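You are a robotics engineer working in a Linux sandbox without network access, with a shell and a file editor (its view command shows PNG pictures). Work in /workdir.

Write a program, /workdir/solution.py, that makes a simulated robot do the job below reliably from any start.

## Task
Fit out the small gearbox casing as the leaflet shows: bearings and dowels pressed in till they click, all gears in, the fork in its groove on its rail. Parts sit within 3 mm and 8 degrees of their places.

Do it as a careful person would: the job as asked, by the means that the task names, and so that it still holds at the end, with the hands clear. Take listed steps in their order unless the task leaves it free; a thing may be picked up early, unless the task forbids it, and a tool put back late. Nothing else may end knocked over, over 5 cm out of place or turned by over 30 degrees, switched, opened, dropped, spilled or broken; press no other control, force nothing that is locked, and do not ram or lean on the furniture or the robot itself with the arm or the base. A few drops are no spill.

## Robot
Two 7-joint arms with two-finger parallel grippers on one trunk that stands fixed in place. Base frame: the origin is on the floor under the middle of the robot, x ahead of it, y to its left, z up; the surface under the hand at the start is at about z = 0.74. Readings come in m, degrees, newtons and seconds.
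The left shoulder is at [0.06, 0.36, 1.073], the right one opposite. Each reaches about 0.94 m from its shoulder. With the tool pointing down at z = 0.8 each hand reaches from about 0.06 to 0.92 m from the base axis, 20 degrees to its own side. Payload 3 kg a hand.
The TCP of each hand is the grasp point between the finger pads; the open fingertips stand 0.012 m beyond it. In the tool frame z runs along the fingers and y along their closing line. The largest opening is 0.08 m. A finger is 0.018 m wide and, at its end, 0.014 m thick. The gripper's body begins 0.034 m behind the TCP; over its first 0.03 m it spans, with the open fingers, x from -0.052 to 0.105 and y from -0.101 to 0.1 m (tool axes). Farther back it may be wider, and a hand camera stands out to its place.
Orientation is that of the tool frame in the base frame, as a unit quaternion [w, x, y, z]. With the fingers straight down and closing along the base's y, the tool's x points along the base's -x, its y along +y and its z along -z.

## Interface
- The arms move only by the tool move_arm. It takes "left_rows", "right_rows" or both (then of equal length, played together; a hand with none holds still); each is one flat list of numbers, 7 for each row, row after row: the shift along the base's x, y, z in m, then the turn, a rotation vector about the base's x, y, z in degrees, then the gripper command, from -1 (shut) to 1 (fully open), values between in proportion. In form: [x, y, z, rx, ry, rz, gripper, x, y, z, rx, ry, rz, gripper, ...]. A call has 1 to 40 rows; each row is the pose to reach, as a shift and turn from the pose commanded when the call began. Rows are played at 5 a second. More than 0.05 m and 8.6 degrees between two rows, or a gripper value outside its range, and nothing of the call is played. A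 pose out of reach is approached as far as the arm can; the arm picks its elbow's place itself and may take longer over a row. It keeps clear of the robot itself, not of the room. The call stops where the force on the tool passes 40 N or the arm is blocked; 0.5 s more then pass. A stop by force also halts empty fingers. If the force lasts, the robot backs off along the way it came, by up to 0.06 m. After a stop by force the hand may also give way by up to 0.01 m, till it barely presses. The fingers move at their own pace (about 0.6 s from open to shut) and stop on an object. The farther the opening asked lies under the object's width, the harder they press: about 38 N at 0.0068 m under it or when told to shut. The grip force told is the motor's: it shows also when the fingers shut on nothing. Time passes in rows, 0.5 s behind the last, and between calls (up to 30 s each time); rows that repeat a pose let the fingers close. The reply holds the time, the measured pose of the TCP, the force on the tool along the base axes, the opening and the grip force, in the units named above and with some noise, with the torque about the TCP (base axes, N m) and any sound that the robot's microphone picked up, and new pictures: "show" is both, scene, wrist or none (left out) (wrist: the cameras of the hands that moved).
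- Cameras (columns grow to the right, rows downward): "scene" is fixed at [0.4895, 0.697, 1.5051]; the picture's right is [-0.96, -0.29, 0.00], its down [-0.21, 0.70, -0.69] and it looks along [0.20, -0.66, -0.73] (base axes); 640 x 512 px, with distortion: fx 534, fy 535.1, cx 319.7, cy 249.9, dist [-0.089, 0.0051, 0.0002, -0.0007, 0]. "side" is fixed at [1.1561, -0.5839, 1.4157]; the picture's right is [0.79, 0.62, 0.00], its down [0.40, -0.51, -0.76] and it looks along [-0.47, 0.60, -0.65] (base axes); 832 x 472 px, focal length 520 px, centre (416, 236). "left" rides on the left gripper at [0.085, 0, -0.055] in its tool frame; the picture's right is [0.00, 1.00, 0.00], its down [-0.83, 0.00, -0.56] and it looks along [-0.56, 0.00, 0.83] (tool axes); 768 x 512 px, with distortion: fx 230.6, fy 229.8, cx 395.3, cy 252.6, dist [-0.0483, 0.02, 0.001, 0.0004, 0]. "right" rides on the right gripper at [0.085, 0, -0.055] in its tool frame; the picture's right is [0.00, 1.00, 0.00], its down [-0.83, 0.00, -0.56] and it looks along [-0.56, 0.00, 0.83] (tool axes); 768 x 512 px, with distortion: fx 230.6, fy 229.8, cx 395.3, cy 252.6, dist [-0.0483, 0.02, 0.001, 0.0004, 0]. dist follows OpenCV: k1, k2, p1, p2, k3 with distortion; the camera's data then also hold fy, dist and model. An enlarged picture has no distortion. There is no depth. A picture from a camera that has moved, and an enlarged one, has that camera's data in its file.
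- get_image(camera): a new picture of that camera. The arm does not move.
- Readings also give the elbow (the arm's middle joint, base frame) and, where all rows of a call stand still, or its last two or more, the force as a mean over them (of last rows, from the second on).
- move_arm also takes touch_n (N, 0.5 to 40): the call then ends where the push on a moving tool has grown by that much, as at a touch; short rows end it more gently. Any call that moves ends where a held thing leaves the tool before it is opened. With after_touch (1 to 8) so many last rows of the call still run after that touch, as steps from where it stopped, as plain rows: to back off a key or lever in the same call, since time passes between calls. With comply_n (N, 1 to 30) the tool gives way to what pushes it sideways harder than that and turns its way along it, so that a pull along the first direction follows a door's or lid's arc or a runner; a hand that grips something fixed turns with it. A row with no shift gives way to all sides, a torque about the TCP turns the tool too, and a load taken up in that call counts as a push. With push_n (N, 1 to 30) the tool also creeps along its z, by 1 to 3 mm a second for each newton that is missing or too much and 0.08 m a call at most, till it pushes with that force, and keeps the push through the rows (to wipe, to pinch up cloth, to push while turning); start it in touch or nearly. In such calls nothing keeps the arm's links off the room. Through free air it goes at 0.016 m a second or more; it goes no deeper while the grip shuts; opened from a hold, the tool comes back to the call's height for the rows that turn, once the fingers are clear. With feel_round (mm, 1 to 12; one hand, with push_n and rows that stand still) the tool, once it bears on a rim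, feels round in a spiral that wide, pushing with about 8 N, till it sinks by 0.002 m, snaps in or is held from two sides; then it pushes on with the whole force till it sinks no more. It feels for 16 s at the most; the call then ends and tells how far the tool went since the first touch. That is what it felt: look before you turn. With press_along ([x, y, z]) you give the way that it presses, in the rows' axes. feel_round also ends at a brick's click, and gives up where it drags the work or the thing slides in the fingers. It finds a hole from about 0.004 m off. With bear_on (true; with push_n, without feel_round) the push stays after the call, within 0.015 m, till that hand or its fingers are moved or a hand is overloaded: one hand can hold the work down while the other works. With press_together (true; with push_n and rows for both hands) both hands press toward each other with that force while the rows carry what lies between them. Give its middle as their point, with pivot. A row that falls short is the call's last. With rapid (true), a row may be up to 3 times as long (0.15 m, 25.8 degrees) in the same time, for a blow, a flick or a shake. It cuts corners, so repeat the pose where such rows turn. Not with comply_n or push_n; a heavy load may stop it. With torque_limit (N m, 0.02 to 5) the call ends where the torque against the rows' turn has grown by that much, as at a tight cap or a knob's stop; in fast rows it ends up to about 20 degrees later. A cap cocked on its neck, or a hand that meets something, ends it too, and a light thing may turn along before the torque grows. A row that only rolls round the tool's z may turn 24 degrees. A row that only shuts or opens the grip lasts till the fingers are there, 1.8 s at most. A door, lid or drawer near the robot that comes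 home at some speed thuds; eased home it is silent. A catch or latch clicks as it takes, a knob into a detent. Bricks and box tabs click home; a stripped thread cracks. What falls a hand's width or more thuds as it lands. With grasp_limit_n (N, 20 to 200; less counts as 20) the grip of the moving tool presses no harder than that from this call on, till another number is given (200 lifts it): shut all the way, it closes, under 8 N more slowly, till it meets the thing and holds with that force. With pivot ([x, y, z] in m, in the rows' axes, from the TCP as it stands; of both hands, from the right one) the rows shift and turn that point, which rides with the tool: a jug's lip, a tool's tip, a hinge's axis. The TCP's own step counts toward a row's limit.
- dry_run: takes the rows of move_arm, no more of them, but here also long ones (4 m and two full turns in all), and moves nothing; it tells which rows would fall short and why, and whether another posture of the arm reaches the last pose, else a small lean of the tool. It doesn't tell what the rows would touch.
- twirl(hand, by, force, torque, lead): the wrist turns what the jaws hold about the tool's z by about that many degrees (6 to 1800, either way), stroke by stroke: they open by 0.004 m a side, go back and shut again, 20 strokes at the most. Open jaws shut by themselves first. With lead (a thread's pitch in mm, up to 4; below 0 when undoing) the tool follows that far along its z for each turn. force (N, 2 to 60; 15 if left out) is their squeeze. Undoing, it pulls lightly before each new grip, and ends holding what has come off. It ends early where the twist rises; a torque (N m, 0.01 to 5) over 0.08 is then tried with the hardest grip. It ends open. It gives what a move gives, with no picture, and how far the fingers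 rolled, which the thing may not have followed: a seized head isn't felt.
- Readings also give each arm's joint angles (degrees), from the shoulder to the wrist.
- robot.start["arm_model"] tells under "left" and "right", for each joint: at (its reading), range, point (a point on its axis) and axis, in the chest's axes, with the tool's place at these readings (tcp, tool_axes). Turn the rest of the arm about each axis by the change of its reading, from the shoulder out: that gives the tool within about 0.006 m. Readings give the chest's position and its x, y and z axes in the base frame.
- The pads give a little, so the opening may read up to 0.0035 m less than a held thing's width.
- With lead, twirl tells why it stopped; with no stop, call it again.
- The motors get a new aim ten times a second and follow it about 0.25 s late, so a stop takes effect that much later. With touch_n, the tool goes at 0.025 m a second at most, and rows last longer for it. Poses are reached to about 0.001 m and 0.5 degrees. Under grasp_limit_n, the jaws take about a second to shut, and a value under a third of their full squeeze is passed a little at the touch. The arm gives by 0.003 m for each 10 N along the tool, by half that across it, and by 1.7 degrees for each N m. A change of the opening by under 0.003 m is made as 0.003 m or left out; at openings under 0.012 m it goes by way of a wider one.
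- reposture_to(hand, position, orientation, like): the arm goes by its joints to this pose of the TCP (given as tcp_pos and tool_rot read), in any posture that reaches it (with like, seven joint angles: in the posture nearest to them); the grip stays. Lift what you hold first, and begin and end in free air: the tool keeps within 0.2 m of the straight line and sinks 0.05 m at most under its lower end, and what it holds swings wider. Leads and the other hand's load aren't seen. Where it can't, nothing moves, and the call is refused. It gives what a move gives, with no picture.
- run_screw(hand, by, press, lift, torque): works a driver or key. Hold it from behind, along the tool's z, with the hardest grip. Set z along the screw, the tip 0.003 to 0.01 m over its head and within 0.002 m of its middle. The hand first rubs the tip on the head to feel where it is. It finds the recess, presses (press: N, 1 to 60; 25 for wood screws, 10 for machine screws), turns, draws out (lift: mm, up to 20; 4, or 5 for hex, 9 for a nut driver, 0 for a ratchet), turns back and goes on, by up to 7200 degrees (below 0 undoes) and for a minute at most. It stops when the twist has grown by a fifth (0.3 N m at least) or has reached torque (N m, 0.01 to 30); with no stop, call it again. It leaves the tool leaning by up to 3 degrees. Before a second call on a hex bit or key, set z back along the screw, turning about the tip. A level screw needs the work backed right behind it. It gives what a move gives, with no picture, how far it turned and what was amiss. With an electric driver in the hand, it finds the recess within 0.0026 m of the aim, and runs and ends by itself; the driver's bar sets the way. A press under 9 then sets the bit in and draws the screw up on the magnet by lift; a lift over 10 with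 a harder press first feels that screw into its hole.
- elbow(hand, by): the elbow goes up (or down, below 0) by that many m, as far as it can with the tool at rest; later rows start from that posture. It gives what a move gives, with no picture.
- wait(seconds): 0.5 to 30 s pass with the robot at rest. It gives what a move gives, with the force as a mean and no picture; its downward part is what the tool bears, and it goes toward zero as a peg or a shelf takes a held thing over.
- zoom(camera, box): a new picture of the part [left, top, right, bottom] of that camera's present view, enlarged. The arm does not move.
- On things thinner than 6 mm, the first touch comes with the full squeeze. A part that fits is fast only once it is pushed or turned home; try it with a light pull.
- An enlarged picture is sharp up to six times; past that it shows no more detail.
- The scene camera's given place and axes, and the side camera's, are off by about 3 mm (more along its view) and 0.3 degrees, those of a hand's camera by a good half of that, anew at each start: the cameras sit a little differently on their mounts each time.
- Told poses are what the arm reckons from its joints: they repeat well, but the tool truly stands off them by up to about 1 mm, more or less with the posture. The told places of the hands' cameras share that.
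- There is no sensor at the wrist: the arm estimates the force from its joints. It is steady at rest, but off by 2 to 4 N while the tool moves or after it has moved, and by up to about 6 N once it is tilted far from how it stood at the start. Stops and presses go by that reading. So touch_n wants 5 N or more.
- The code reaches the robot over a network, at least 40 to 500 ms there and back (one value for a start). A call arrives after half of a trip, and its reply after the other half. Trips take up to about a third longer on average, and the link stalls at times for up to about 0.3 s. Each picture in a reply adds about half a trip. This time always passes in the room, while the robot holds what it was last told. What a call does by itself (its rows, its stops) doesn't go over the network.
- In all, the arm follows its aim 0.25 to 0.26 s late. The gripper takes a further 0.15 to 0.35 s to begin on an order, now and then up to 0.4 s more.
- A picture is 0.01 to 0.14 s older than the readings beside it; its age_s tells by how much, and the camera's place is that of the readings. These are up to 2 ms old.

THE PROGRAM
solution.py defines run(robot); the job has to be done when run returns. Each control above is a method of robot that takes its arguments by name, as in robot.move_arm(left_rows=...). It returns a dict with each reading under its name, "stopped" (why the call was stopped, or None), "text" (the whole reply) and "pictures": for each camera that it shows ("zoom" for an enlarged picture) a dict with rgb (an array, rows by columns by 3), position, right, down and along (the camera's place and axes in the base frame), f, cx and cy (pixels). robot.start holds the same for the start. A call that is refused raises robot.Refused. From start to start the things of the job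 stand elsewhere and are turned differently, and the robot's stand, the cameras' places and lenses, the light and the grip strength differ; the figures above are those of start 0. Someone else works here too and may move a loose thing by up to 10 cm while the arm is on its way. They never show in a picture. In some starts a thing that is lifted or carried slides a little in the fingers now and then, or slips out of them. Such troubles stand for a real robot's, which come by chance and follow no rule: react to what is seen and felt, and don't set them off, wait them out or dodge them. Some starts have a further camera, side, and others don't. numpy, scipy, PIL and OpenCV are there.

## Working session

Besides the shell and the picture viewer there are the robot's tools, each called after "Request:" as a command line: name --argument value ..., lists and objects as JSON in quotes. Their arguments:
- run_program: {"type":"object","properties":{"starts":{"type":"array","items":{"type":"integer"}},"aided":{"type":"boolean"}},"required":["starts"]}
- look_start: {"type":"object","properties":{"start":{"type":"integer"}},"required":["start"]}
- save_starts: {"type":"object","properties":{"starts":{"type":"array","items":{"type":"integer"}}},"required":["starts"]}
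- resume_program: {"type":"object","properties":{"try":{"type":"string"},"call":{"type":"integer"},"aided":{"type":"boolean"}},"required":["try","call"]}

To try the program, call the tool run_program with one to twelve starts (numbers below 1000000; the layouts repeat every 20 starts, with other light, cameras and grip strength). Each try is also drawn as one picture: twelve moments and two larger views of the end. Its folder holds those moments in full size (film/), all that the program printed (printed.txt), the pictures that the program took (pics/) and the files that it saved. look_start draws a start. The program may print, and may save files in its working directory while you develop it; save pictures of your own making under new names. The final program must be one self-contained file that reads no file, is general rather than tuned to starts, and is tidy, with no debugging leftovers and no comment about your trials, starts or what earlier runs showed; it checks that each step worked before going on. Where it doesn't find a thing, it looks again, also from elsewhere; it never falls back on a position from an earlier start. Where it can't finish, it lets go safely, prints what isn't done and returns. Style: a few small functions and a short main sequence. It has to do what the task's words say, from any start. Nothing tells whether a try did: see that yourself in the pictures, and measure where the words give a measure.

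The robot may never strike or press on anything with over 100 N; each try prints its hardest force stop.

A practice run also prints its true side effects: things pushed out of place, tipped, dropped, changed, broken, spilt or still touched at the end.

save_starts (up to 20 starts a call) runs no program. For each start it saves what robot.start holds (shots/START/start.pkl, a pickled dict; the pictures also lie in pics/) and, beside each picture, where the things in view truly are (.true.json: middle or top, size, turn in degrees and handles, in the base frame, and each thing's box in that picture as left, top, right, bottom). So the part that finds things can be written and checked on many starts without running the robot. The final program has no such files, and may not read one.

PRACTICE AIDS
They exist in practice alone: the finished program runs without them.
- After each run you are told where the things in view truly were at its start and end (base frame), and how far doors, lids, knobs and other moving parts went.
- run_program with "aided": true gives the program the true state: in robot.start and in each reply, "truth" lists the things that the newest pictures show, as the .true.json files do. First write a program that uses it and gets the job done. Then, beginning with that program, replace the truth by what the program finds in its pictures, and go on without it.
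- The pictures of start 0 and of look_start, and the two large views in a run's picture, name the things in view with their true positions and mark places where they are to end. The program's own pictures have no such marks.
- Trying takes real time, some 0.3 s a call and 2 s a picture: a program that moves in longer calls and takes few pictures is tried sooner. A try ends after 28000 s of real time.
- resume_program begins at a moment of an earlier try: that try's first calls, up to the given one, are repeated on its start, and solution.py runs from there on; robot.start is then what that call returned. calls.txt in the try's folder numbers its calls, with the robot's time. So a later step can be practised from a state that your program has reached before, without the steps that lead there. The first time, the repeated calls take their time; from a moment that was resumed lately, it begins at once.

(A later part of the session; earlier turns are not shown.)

Request:
run_program --starts '[256,276,267,268,270,271,272,273,274,275,277,278]' --aided true

```text
start 256: the program ran to its end; ended at 766 s after 354 calls; force stops 1, the hardest at 40 N; side effects: none; picture: runs/045_start256/film.png
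truly, at the start (base frame, m): ring magnet middle [0.507, 0.039, 0.757], turned -138.0 degrees; final drive wheel middle [0.535, 0.205, 0.789], turned -90.0 degrees; two-gear layshaft middle [0.698, 0.133, 0.791], turned 45.0 degrees; reverse gear middle [0.675, -0.22, 0.758], turned -90.0 degrees; grooved drive shaft middle [0.602, 0.31, 0.79], turned -72.0 degrees; bronze selector fork middle [0.572, -0.39, 0.754], turned -140.0 degrees; selector rail middle [0.53, 0.115, 0.797], turned -90.0 degrees; red-sealed bearing middle [0.492, -0.084, 0.758], turned -81.0 degrees; small sealed bearing middle [0.5, -0.24, 0.757], turned -90.0 degrees; small sealed bearing middle [0.583, -0.258, 0.757], turned -146.0 degrees; locating dowel middle [0.509, -0.275, 0.757], turned 167.0 degrees; locating dowel middle [0.59, -0.308, 0.757], turned -94.0 degrees; casing parts board middle [0.59, -0.05, 0.756], turned -90.0 degrees; small gearbox casing middle [0.623, -0.049, 0.785], turned -90.0 degrees; gearbox leaflet middle [0.928, -0.049, 0.873], turned -94.0 degrees
truly, at the end (base frame, m): ring magnet middle [0.582, -0.067, 0.773], turned -157.0 degrees; final drive wheel middle [0.625, 0.007, 0.797], turned -90.0 degrees; two-gear layshaft middle [0.625, -0.045, 0.799], turned 46.0 degrees; reverse gear middle [0.659, -0.091, 0.807], turned 14.0 degrees; grooved drive shaft middle [0.625, -0.091, 0.812], turned -73.0 degrees; bronze selector fork middle [0.625, -0.113, 0.826], turned -88.0 degrees; selector rail middle [0.625, -0.133, 0.817], turned -45.0 degrees; red-sealed bearing middle [0.625, 0.007, 0.774], turned 174.0 degrees; small sealed bearing middle [0.625, -0.045, 0.775], turned -120.0 degrees; small sealed bearing middle [0.625, -0.091, 0.775], turned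 -116.0 degrees; locating dowel middle [0.687, 0.041, 0.797], turned 4.0 degrees; locating dowel middle [0.569, -0.149, 0.797], turned 23.0 degrees
All parts are fitted.
fitted 12 clock 763.8 cpu 142 calls 349

start 276: the program ran to its end; ended at 602 s after 350 calls; force stops 0; side effects: none; picture: runs/045_start276/film.png
truly, at the start (base frame, m): ring magnet middle [0.507, 0.039, 0.757], turned -138.0 degrees; final drive wheel middle [0.535, 0.205, 0.789], turned -90.0 degrees; two-gear layshaft middle [0.697, 0.133, 0.791], turned 45.0 degrees; reverse gear middle [0.675, -0.22, 0.758], turned -90.0 degrees; grooved drive shaft middle [0.602, 0.31, 0.79], turned -72.0 degrees; bronze selector fork middle [0.572, -0.389, 0.754], turned -140.0 degrees; selector rail middle [0.53, 0.115, 0.797], turned -90.0 degrees; red-sealed bearing middle [0.492, -0.084, 0.758], turned -81.0 degrees; small sealed bearing middle [0.5, -0.24, 0.757], turned -90.0 degrees; small sealed bearing middle [0.583, -0.258, 0.757], turned -146.0 degrees; locating dowel middle [0.509, -0.275, 0.757], turned 167.0 degrees; locating dowel middle [0.59, -0.308, 0.757], turned -94.0 degrees; small gearbox casing middle [0.623, -0.049, 0.785], turned -90.0 degrees; casing parts board middle [0.59, -0.05, 0.756], turned -90.0 degrees
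truly, at the end (base frame, m): ring magnet middle [0.582, -0.067, 0.773], turned -157.0 degrees; final drive wheel middle [0.625, 0.008, 0.797], turned -90.0 degrees; two-gear layshaft middle [0.625, -0.045, 0.799], turned 45.0 degrees; reverse gear middle [0.659, -0.09, 0.807], turned 15.0 degrees; grooved drive shaft middle [0.625, -0.091, 0.812], turned -73.0 degrees; bronze selector fork middle [0.625, -0.113, 0.826], turned -90.0 degrees; selector rail middle [0.625, -0.132, 0.817], turned -46.0 degrees; red-sealed bearing middle [0.625, 0.007, 0.774], turned 177.0 degrees; small sealed bearing middle [0.625, -0.045, 0.775], turned -120.0 degrees; small sealed bearing middle [0.625, -0.091, 0.775], turned -116.0 degrees; locating dowel middle [0.687, 0.041, 0.797], turned 12.0 degrees; locating dowel middle [0.569, -0.149, 0.797], turned 21.0 degrees
All parts are fitted.
fitted 12 clock 601.0 cpu 102 calls 345

start 267: the program ran to its end; ended at 597 s after 359 calls; force stops 0; side effects: none; picture: runs/045_start267/film.png
truly, at the start (base frame, m): ring magnet middle [0.56, -0.198, 0.757], turned 141.0 degrees; final drive wheel middle [0.585, 0.155, 0.789], turned -90.0 degrees; two-gear layshaft middle [0.69, 0.075, 0.791], turned -90.0 degrees; reverse gear middle [0.733, -0.287, 0.758], turned 78.0 degrees; grooved drive shaft middle [0.64, 0.233, 0.79], turned 141.0 degrees; bronze selector fork middle [0.682, -0.379, 0.763], turned 35.0 degrees; selector rail middle [0.58, 0.065, 0.797], turned -90.0 degrees; red-sealed bearing middle [0.549, -0.099, 0.758], turned 76.0 degrees; small sealed bearing middle [0.55, -0.29, 0.757], turned -90.0 degrees; small sealed bearing middle [0.661, -0.277, 0.757], turned -35.0 degrees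; locating dowel middle [0.63, -0.346, 0.757], turned -177.0 degrees; locating dowel middle [0.638, -0.447, 0.745], turned -118.0 degrees; casing parts board middle [0.64, -0.1, 0.756], turned -90.0 degrees; small gearbox casing middle [0.673, -0.099, 0.785], turned -90.0 degrees
truly, at the end (base frame, m): ring magnet middle [0.632, -0.117, 0.773], turned 137.0 degrees; final drive wheel middle [0.675, -0.043, 0.797], turned -90.0 degrees; two-gear layshaft middle [0.675, -0.095, 0.799], turned -90.0 degrees; reverse gear middle [0.709, -0.14, 0.807], turned -178.0 degrees; grooved drive shaft middle [0.675, -0.141, 0.812], turned 141.0 degrees; bronze selector fork middle [0.675, -0.163, 0.826], turned -90.0 degrees; selector rail middle [0.675, -0.183, 0.817], turned -45.0 degrees; small sealed bearing middle [0.675, -0.095, 0.775], turned -30.0 degrees; small sealed bearing middle [0.675, -0.141, 0.775], turned -20.0 degrees; locating dowel middle [0.619, -0.199, 0.797], turned 48.0 degrees; locating dowel middle [0.737, -0.009, 0.797], turned 1.0 degrees
All parts are fitted.
fitted 12 clock 596.6 cpu 107 calls 354

start 268: the program ran to its end; ended at 810 s after 402 calls; force stops 0; side effects: none; picture: runs/045_start268/film.png
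truly, at the start (base frame, m): ring magnet middle [0.488, -0.177, 0.757], turned 125.0 degrees; final drive wheel middle [0.476, 0.266, 0.787], turned -91.0 degrees; two-gear layshaft middle [0.698, 0.179, 0.791], turned 179.0 degrees; reverse gear middle [0.675, -0.17, 0.758], turned -90.0 degrees; grooved drive shaft middle [0.65, 0.265, 0.804], turned -90.0 degrees; bronze selector fork middle [0.653, -0.347, 0.751], turned -3.0 degrees; selector rail middle [0.53, 0.165, 0.797], turned -90.0 degrees; red-sealed bearing middle [0.61, -0.17, 0.758], turned -90.0 degrees; small sealed bearing middle [0.495, 0.06, 0.757], turned -65.0 degrees; small sealed bearing middle [0.555, -0.19, 0.757], turned -90.0 degrees; locating dowel middle [0.558, -0.229, 0.757], turned -36.0 degrees; locating dowel middle [0.596, -0.285, 0.757], turned 151.0 degrees; casing parts board middle [0.59, 0.0, 0.756], turned -90.0 degrees; small gearbox casing middle [0.623, 0.001, 0.785], turned -90.0 degrees; gearbox leaflet middle [0.911, -0.131, 0.873], turned -103.0 degrees
truly, at the end (base frame, m): ring magnet middle [0.583, -0.017, 0.773], turned 129.0 degrees; final drive wheel middle [0.625, 0.058, 0.797], turned -91.0 degrees; two-gear layshaft middle [0.625, 0.005, 0.799], turned -179.0 degrees; reverse gear middle [0.659, -0.041, 0.807], turned 17.0 degrees; grooved drive shaft middle [0.625, -0.041, 0.812], turned -90.0 degrees; bronze selector fork middle [0.625, -0.063, 0.826], turned -91.0 degrees; selector rail middle [0.625, -0.083, 0.817], turned -133.0 degrees; red-sealed bearing middle [0.625, 0.057, 0.774], turned -56.0 degrees; small sealed bearing middle [0.625, 0.005, 0.775], turned -125.0 degrees; small sealed bearing middle [0.625, -0.041, 0.775], turned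 -105.0 degrees; locating dowel middle [0.687, 0.091, 0.797], turned -47.0 degrees; locating dowel middle [0.569, -0.099, 0.797], turned 3.0 degrees
reverse gear: the hand was stopped on its way
selector rail: the hand was stopped on its way
All parts are fitted.
fitted 12 clock 808.9 cpu 155 calls 397

start 270: the program ran to its end; ended at 627 s after 336 calls; force stops 1, the hardest at 40 N; side effects: none; picture: runs/045_start270/film.png
truly, at the start (base frame, m): ring magnet middle [0.446, -0.134, 0.757], turned 95.0 degrees; final drive wheel middle [0.502, 0.249, 0.772], turned -45.0 degrees; two-gear layshaft middle [0.59, 0.075, 0.791], turned -90.0 degrees; reverse gear middle [0.451, -0.202, 0.758], turned -36.0 degrees; grooved drive shaft middle [0.6, 0.165, 0.804], turned -90.0 degrees; bronze selector fork middle [0.601, -0.459, 0.751], turned 78.0 degrees; selector rail middle [0.48, 0.065, 0.797], turned -90.0 degrees; red-sealed bearing middle [0.573, -0.291, 0.758], turned -163.0 degrees; small sealed bearing middle [0.45, -0.29, 0.757], turned -90.0 degrees; small sealed bearing middle [0.501, -0.264, 0.757], turned 101.0 degrees; locating dowel middle [0.455, -0.463, 0.745], turned -177.0 degrees; locating dowel middle [0.544, -0.396, 0.757], turned -10.0 degrees; casing parts board middle [0.54, -0.1, 0.756], turned -90.0 degrees; small gearbox casing middle [0.573, -0.099, 0.785], turned -90.0 degrees; blue work shorts middle [0.961, 0.275, 0.773], its own corners (two of the hem, then the upper outer ends) [[0.908, 0.284, 0.741], [0.913, 0.166, 0.741], [1.022, 0.152, 0.743], [1.049, 0.302, 0.743]], the middle of its top edge [0.977, 0.197, 0.741], 18% lying open
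truly, at the end (base frame, m): ring magnet middle [0.532, -0.116, 0.773], turned 95.0 degrees; final drive wheel middle [0.575, -0.042, 0.797], turned -56.0 degrees; two-gear layshaft middle [0.575, -0.095, 0.799], turned -90.0 degrees; reverse gear middle [0.609, -0.141, 0.807], turned 69.0 degrees; grooved drive shaft middle [0.575, -0.14, 0.812], turned -90.0 degrees; bronze selector fork middle [0.575, -0.162, 0.826], turned -89.0 degrees; selector rail middle [0.576, -0.182, 0.817], turned -45.0 degrees; red-sealed bearing middle [0.575, -0.043, 0.774], turned -59.0 degrees; small sealed bearing middle [0.575, -0.095, 0.775], turned -30.0 degrees; small sealed bearing middle [0.575, -0.141, 0.775], turned 146.0 degrees; locating dowel middle [0.637, -0.009, 0.797], turned -143.0 degrees; locating dowel middle [0.519, -0.199, 0.797], turned -169.0 degrees
All parts are fitted.
fitted 12 clock 625.7 cpu 86 calls 331

start 271: the program ran to its end; ended at 656 s after 383 calls; force stops 1, the hardest at 40 N; side effects: none; picture: runs/045_start271/film.png
truly, at the start (base frame, m): ring magnet middle [0.542, 0.057, 0.757], turned 115.0 degrees; final drive wheel middle [0.519, 0.45, 0.773], turned -151.0 degrees; two-gear layshaft middle [0.69, 0.275, 0.791], turned -90.0 degrees; reverse gear middle [0.53, 0.172, 0.758], turned -26.0 degrees; grooved drive shaft middle [0.672, 0.446, 0.79], turned -12.0 degrees; bronze selector fork middle [0.68, -0.198, 0.763], turned -2.0 degrees; selector rail middle [0.58, 0.265, 0.797], turned -90.0 degrees; red-sealed bearing middle [0.665, -0.108, 0.758], turned 47.0 degrees; small sealed bearing middle [0.547, -0.071, 0.757], turned -150.0 degrees; small sealed bearing middle [0.734, -0.069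, 0.757], turned 139.0 degrees; locating dowel middle [0.577, -0.133, 0.757], turned 37.0 degrees; locating dowel middle [0.723, -0.248, 0.745], turned -5.0 degrees; small gearbox casing middle [0.673, 0.101, 0.785], turned -90.0 degrees; casing parts board middle [0.64, 0.1, 0.756], turned -90.0 degrees; gearbox leaflet middle [0.962, 0.06, 0.873], turned -101.0 degrees
truly, at the end (base frame, m): ring magnet middle [0.631, 0.083, 0.773], turned 114.0 degrees; final drive wheel middle [0.675, 0.157, 0.797], turned -163.0 degrees; two-gear layshaft middle [0.675, 0.105, 0.799], turned -90.0 degrees; reverse gear middle [0.709, 0.06, 0.807], turned -101.0 degrees; grooved drive shaft middle [0.675, 0.059, 0.812], turned -15.0 degrees; bronze selector fork middle [0.675, 0.037, 0.826], turned -90.0 degrees; selector rail middle [0.675, 0.017, 0.817], turned -45.0 degrees; red-sealed bearing middle [0.675, 0.157, 0.774], turned 122.0 degrees; small sealed bearing middle [0.675, 0.105, 0.775], turned 150.0 degrees; small sealed bearing middle [0.675, 0.059, 0.775], turned 93.0 degrees; locating dowel middle [0.619, 0.001, 0.797], turned -98.0 degrees; locating dowel middle [0.737, 0.191, 0.797], turned -156.0 degrees
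All parts are fitted.
fitted 12 clock 655.3 cpu 114 calls 378

start 272: the program ran to its end; ended at 654 s after 385 calls; force stops 0; side effects: none; picture: runs/045_start272/film.png
truly, at the start (base frame, m): ring magnet middle [0.511, 0.148, 0.757], turned 43.0 degrees; final drive wheel middle [0.565, 0.42, 0.789], turned 93.0 degrees; two-gear layshaft middle [0.64, 0.275, 0.791], turned -90.0 degrees; reverse gear middle [0.694, -0.079, 0.758], turned -157.0 degrees; grooved drive shaft middle [0.471, 0.35, 0.802], turned 81.0 degrees; bronze selector fork middle [0.68, -0.155, 0.765], turned -90.0 degrees; selector rail middle [0.53, 0.265, 0.797], turned -90.0 degrees; red-sealed bearing middle [0.628, -0.08, 0.758], turned 15.0 degrees; small sealed bearing middle [0.5, -0.09, 0.757], turned -90.0 degrees; small sealed bearing middle [0.555, -0.09, 0.757], turned -90.0 degrees; locating dowel middle [0.662, -0.284, 0.745], turned 177.0 degrees; locating dowel middle [0.632, -0.184, 0.757], turned -44.0 degrees; gearbox leaflet middle [0.895, 0.015, 0.873], turned -98.0 degrees; small gearbox casing middle [0.623, 0.101, 0.785], turned -90.0 degrees; casing parts board middle [0.59, 0.1, 0.756], turned -90.0 degrees
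truly, at the end (base frame, m): ring magnet middle [0.582, 0.083, 0.773], turned 43.0 degrees; final drive wheel middle [0.625, 0.157, 0.797], turned 64.0 degrees; two-gear layshaft middle [0.625, 0.105, 0.799], turned -89.0 degrees; reverse gear middle [0.659, 0.059, 0.807], turned -52.0 degrees; grooved drive shaft middle [0.625, 0.059, 0.812], turned 80.0 degrees; bronze selector fork middle [0.625, 0.037, 0.826], turned -90.0 degrees; selector rail middle [0.625, 0.017, 0.817], turned -45.0 degrees; red-sealed bearing middle [0.625, 0.157, 0.774], turned 46.0 degrees; small sealed bearing middle [0.625, 0.105, 0.775], turned -75.0 degrees; small sealed bearing middle [0.625, 0.059, 0.775], turned -59.0 degrees; locating dowel middle [0.687, 0.191, 0.797], turned -107.0 degrees; locating dowel middle [0.569, 0.001, 0.797], turned 88.0 degrees
red bearing: the red bearing is no longer where it was seen
All parts are fitted.
fitted 12 clock 653.2 cpu 134 calls 379

start 273: the program ran to its end; ended at 532 s after 327 calls; force stops 0; side effects: none; picture: runs/045_start273/film.png
truly, at the start (base frame, m): ring magnet middle [0.552, -0.054, 0.757], turned -93.0 degrees; final drive wheel middle [0.585, 0.255, 0.789], turned -90.0 degrees; two-gear layshaft middle [0.539, 0.061, 0.789], turned 60.0 degrees; reverse gear middle [0.548, -0.122, 0.758], turned 143.0 degrees; grooved drive shaft middle [0.59, 0.344, 0.79], turned 136.0 degrees; bronze selector fork middle [0.721, -0.336, 0.754], turned -14.0 degrees; selector rail middle [0.58, 0.165, 0.797], turned -90.0 degrees; red-sealed bearing middle [0.734, -0.191, 0.758], turned -11.0 degrees; small sealed bearing middle [0.55, -0.19, 0.757], turned -90.0 degrees; small sealed bearing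 middle [0.605, -0.19, 0.757], turned -90.0 degrees; locating dowel middle [0.549, -0.316, 0.757], turned -8.0 degrees; locating dowel middle [0.593, -0.348, 0.745], turned -27.0 degrees; casing parts board middle [0.64, 0.0, 0.756], turned -90.0 degrees; small gearbox casing middle [0.673, 0.001, 0.785], turned -90.0 degrees; gearbox leaflet middle [0.932, -0.142, 0.873], turned -92.0 degrees
truly, at the end (base frame, m): ring magnet middle [0.632, -0.016, 0.773], turned -64.0 degrees; final drive wheel middle [0.675, 0.057, 0.797], turned -91.0 degrees; two-gear layshaft middle [0.675, 0.006, 0.799], turned 59.0 degrees; reverse gear middle [0.709, -0.04, 0.807], turned -112.0 degrees; grooved drive shaft middle [0.675, -0.041, 0.812], turned 135.0 degrees; bronze selector fork middle [0.675, -0.063, 0.826], turned -90.0 degrees; selector rail middle [0.675, -0.083, 0.817], turned -135.0 degrees; red-sealed bearing middle [0.675, 0.057, 0.774], turned 4.0 degrees; small sealed bearing middle [0.675, -0.041, 0.775], turned -135.0 degrees; small sealed bearing middle [0.675, 0.005, 0.775], turned -37.0 degrees; locating dowel middle [0.737, 0.091, 0.797], turned 175.0 degrees; locating dowel middle [0.619, -0.099, 0.797], turned -157.0 degrees
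red bearing: the red bearing is no longer where it was seen
All parts are fitted.
fitted 12 clock 531.8 cpu 100 calls 322

start 274: the program ran to its end; ended at 811 s after 419 calls; force stops 0; side effects: none; picture: runs/045_start274/film.png
truly, at the start (base frame, m): ring magnet middle [0.502, -0.011, 0.757], turned 127.0 degrees; final drive wheel middle [0.558, 0.306, 0.775], turned 27.0 degrees; two-gear layshaft middle [0.64, 0.125, 0.791], turned -90.0 degrees; reverse gear middle [0.696, -0.21, 0.758], turned 115.0 degrees; grooved drive shaft middle [0.721, 0.462, 0.757], turned 120.0 degrees; bronze selector fork middle [0.548, -0.407, 0.751], turned 50.0 degrees; selector rail middle [0.53, 0.115, 0.797], turned -90.0 degrees; red-sealed bearing middle [0.61, -0.22, 0.758], turned -90.0 degrees; small sealed bearing middle [0.5, -0.24, 0.757], turned -90.0 degrees; small sealed bearing middle [0.554, -0.215, 0.757], turned 105.0 degrees; locating dowel middle [0.702, -0.431, 0.745], turned -74.0 degrees; locating dowel middle [0.625, -0.341, 0.757], turned 145.0 degrees; casing parts board middle [0.59, -0.05, 0.756], turned -90.0 degrees; small gearbox casing middle [0.623, -0.049, 0.785], turned -90.0 degrees; gearbox leaflet middle [0.933, -0.063, 0.873], turned -90.0 degrees
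truly, at the end (base frame, m): ring magnet middle [0.583, -0.067, 0.773], turned 137.0 degrees; final drive wheel middle [0.625, 0.008, 0.797], turned 22.0 degrees; two-gear layshaft middle [0.625, -0.045, 0.799], turned -90.0 degrees; reverse gear middle [0.66, -0.091, 0.807], turned -140.0 degrees; grooved drive shaft middle [0.625, -0.091, 0.812], turned 134.0 degrees; bronze selector fork middle [0.625, -0.113, 0.826], turned -90.0 degrees; selector rail middle [0.625, -0.132, 0.817], turned -66.0 degrees; red-sealed bearing middle [0.625, 0.007, 0.774], turned -44.0 degrees; small sealed bearing middle [0.625, -0.045, 0.775], turned -59.0 degrees; small sealed bearing middle [0.625, -0.091, 0.775], turned 99.0 degrees; locating dowel middle [0.569, -0.149, 0.797], turned -174.0 degrees; locating dowel middle [0.687, 0.041, 0.797], turned 7.0 degrees
middle bearing: the hand was stopped on its way
middle bearing: the small bearing is no longer where it was seen
selector rail: the hand was stopped on its way
All parts are fitted.
fitted 12 clock 809.5 cpu 167 calls 413

start 275: the program ran to its end; ended at 695 s after 386 calls; force stops 0; side effects: none; picture: runs/045_start275/film.png
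truly, at the start (base frame, m): ring magnet middle [0.531, -0.087, 0.757], turned -136.0 degrees; final drive wheel middle [0.529, 0.311, 0.772], turned -16.0 degrees; two-gear layshaft middle [0.69, 0.125, 0.791], turned -90.0 degrees; reverse gear middle [0.725, -0.22, 0.758], turned -90.0 degrees; grooved drive shaft middle [0.732, 0.491, 0.757], turned -34.0 degrees; bronze selector fork middle [0.711, -0.38, 0.758], turned 144.0 degrees; selector rail middle [0.58, 0.115, 0.797], turned -90.0 degrees; red-sealed bearing middle [0.66, -0.22, 0.758], turned -90.0 degrees; small sealed bearing middle [0.536, -0.172, 0.757], turned -54.0 degrees; small sealed bearing middle [0.533, 0.007, 0.757], turned 67.0 degrees; locating dowel middle [0.558, -0.281, 0.757], turned -130.0 degrees; locating dowel middle [0.591, -0.369, 0.757], turned 50.0 degrees; casing parts board middle [0.64, -0.05, 0.756], turned -90.0 degrees; small gearbox casing middle [0.673, -0.049, 0.785], turned -90.0 degrees
truly, at the end (base frame, m): ring magnet middle [0.632, -0.067, 0.773], turned -136.0 degrees; final drive wheel middle [0.675, 0.008, 0.797], turned -27.0 degrees; two-gear layshaft middle [0.675, -0.044, 0.799], turned -90.0 degrees; reverse gear middle [0.709, -0.091, 0.807], turned -134.0 degrees; grooved drive shaft middle [0.675, -0.09, 0.812], turned -104.0 degrees; bronze selector fork middle [0.675, -0.112, 0.826], turned -90.0 degrees; selector rail middle [0.675, -0.132, 0.817], turned -45.0 degrees; red-sealed bearing middle [0.675, 0.007, 0.774], turned -40.0 degrees; small sealed bearing middle [0.675, -0.091, 0.775], turned -99.0 degrees; small sealed bearing middle [0.675, -0.045, 0.775], turned 8.0 degrees; locating dowel middle [0.619, -0.149, 0.797], turned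 59.0 degrees; locating dowel middle [0.737, 0.041, 0.797], turned -156.0 degrees
drive shaft: the hand was stopped on its way
far dowel: the dowel is no longer where it was seen
All parts are fitted.
fitted 12 clock 694.7 cpu 140 calls 380

start 277: the program ran to its end; ended at 569 s after 357 calls; force stops 0; side effects: none; picture: runs/045_start277/film.png
truly, at the start (base frame, m): ring magnet middle [0.6, -0.075, 0.757], turned -90.0 degrees; final drive wheel middle [0.706, 0.361, 0.775], turned 121.0 degrees; two-gear layshaft middle [0.74, 0.175, 0.791], turned -90.0 degrees; reverse gear middle [0.779, -0.191, 0.758], turned -54.0 degrees; grooved drive shaft middle [0.75, 0.265, 0.804], turned -90.0 degrees; bronze selector fork middle [0.727, -0.334, 0.754], turned 176.0 degrees; selector rail middle [0.63, 0.165, 0.797], turned -90.0 degrees; red-sealed bearing middle [0.71, -0.17, 0.758], turned -90.0 degrees; small sealed bearing middle [0.602, -0.155, 0.757], turned 124.0 degrees; small sealed bearing middle [0.588, -0.004, 0.757], turned 105.0 degrees; locating dowel middle [0.8, -0.236, 0.757], turned -80.0 degrees; locating dowel middle [0.655, -0.27, 0.763], turned -90.0 degrees; casing parts board middle [0.69, 0.0, 0.756], turned -90.0 degrees; small gearbox casing middle [0.723, 0.001, 0.785], turned -90.0 degrees
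truly, at the end (base frame, m): ring magnet middle [0.683, -0.017, 0.773], turned -90.0 degrees; final drive wheel middle [0.725, 0.057, 0.797], turned 120.0 degrees; two-gear layshaft middle [0.725, 0.006, 0.799], turned -90.0 degrees; reverse gear middle [0.759, -0.041, 0.807], turned 66.0 degrees; grooved drive shaft middle [0.725, -0.04, 0.812], turned -90.0 degrees; bronze selector fork middle [0.725, -0.063, 0.826], turned -90.0 degrees; selector rail middle [0.725, -0.083, 0.817], turned -45.0 degrees; red-sealed bearing middle [0.725, 0.057, 0.774], turned -45.0 degrees; small sealed bearing middle [0.725, 0.005, 0.775], turned 62.0 degrees; small sealed bearing middle [0.725, -0.041, 0.775], turned 60.0 degrees; locating dowel middle [0.787, 0.091, 0.797], turned -167.0 degrees; locating dowel middle [0.669, -0.098, 0.797], turned -75.0 degrees
All parts are fitted.
fitted 12 clock 568.2 cpu 83 calls 352

start 278: the program ran to its end; ended at 611 s after 357 calls; force stops 0; side effects: none; picture: runs/045_start278/film.png
truly, at the start (base frame, m): ring magnet middle [0.54, -0.053, 0.757], turned 84.0 degrees; final drive wheel middle [0.707, 0.426, 0.772], turned -9.0 degrees; two-gear layshaft middle [0.69, 0.245, 0.791], turned -90.0 degrees; reverse gear middle [0.535, 0.105, 0.758], turned -155.0 degrees; grooved drive shaft middle [0.7, 0.335, 0.804], turned -90.0 degrees; bronze selector fork middle [0.635, -0.299, 0.751], turned 4.0 degrees; selector rail middle [0.58, 0.235, 0.797], turned -90.0 degrees; red-sealed bearing middle [0.706, -0.108, 0.758], turned -146.0 degrees; small sealed bearing middle [0.55, -0.12, 0.757], turned -90.0 degrees; small sealed bearing middle [0.605, -0.12, 0.757], turned -90.0 degrees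; locating dowel middle [0.688, -0.161, 0.757], turned 128.0 degrees; locating dowel middle [0.738, -0.278, 0.745], turned 95.0 degrees; casing parts board middle [0.64, 0.07, 0.756], turned -90.0 degrees; small gearbox casing middle [0.673, 0.071, 0.785], turned -90.0 degrees
truly, at the end (base frame, m): ring magnet middle [0.632, 0.053, 0.773], turned 83.0 degrees; final drive wheel middle [0.675, 0.127, 0.797], turned -12.0 degrees; two-gear layshaft middle [0.675, 0.076, 0.799], turned -90.0 degrees; reverse gear middle [0.709, 0.029, 0.807], turned 129.0 degrees; grooved drive shaft middle [0.675, 0.03, 0.812], turned -90.0 degrees; bronze selector fork middle [0.675, 0.007, 0.826], turned -90.0 degrees; selector rail middle [0.675, -0.012, 0.817], turned -45.0 degrees; red-sealed bearing middle [0.675, 0.127, 0.774], turned -27.0 degrees; small sealed bearing middle [0.675, 0.075, 0.775], turned -150.0 degrees; small sealed bearing middle [0.675, 0.029, 0.775], turned -44.0 degrees; locating dowel middle [0.619, -0.029, 0.797], turned -79.0 degrees; locating dowel middle [0.737, 0.161, 0.797], turned 37.0 degrees
All parts are fitted.
fitted 12 clock 610.3 cpu 92 calls 351
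```

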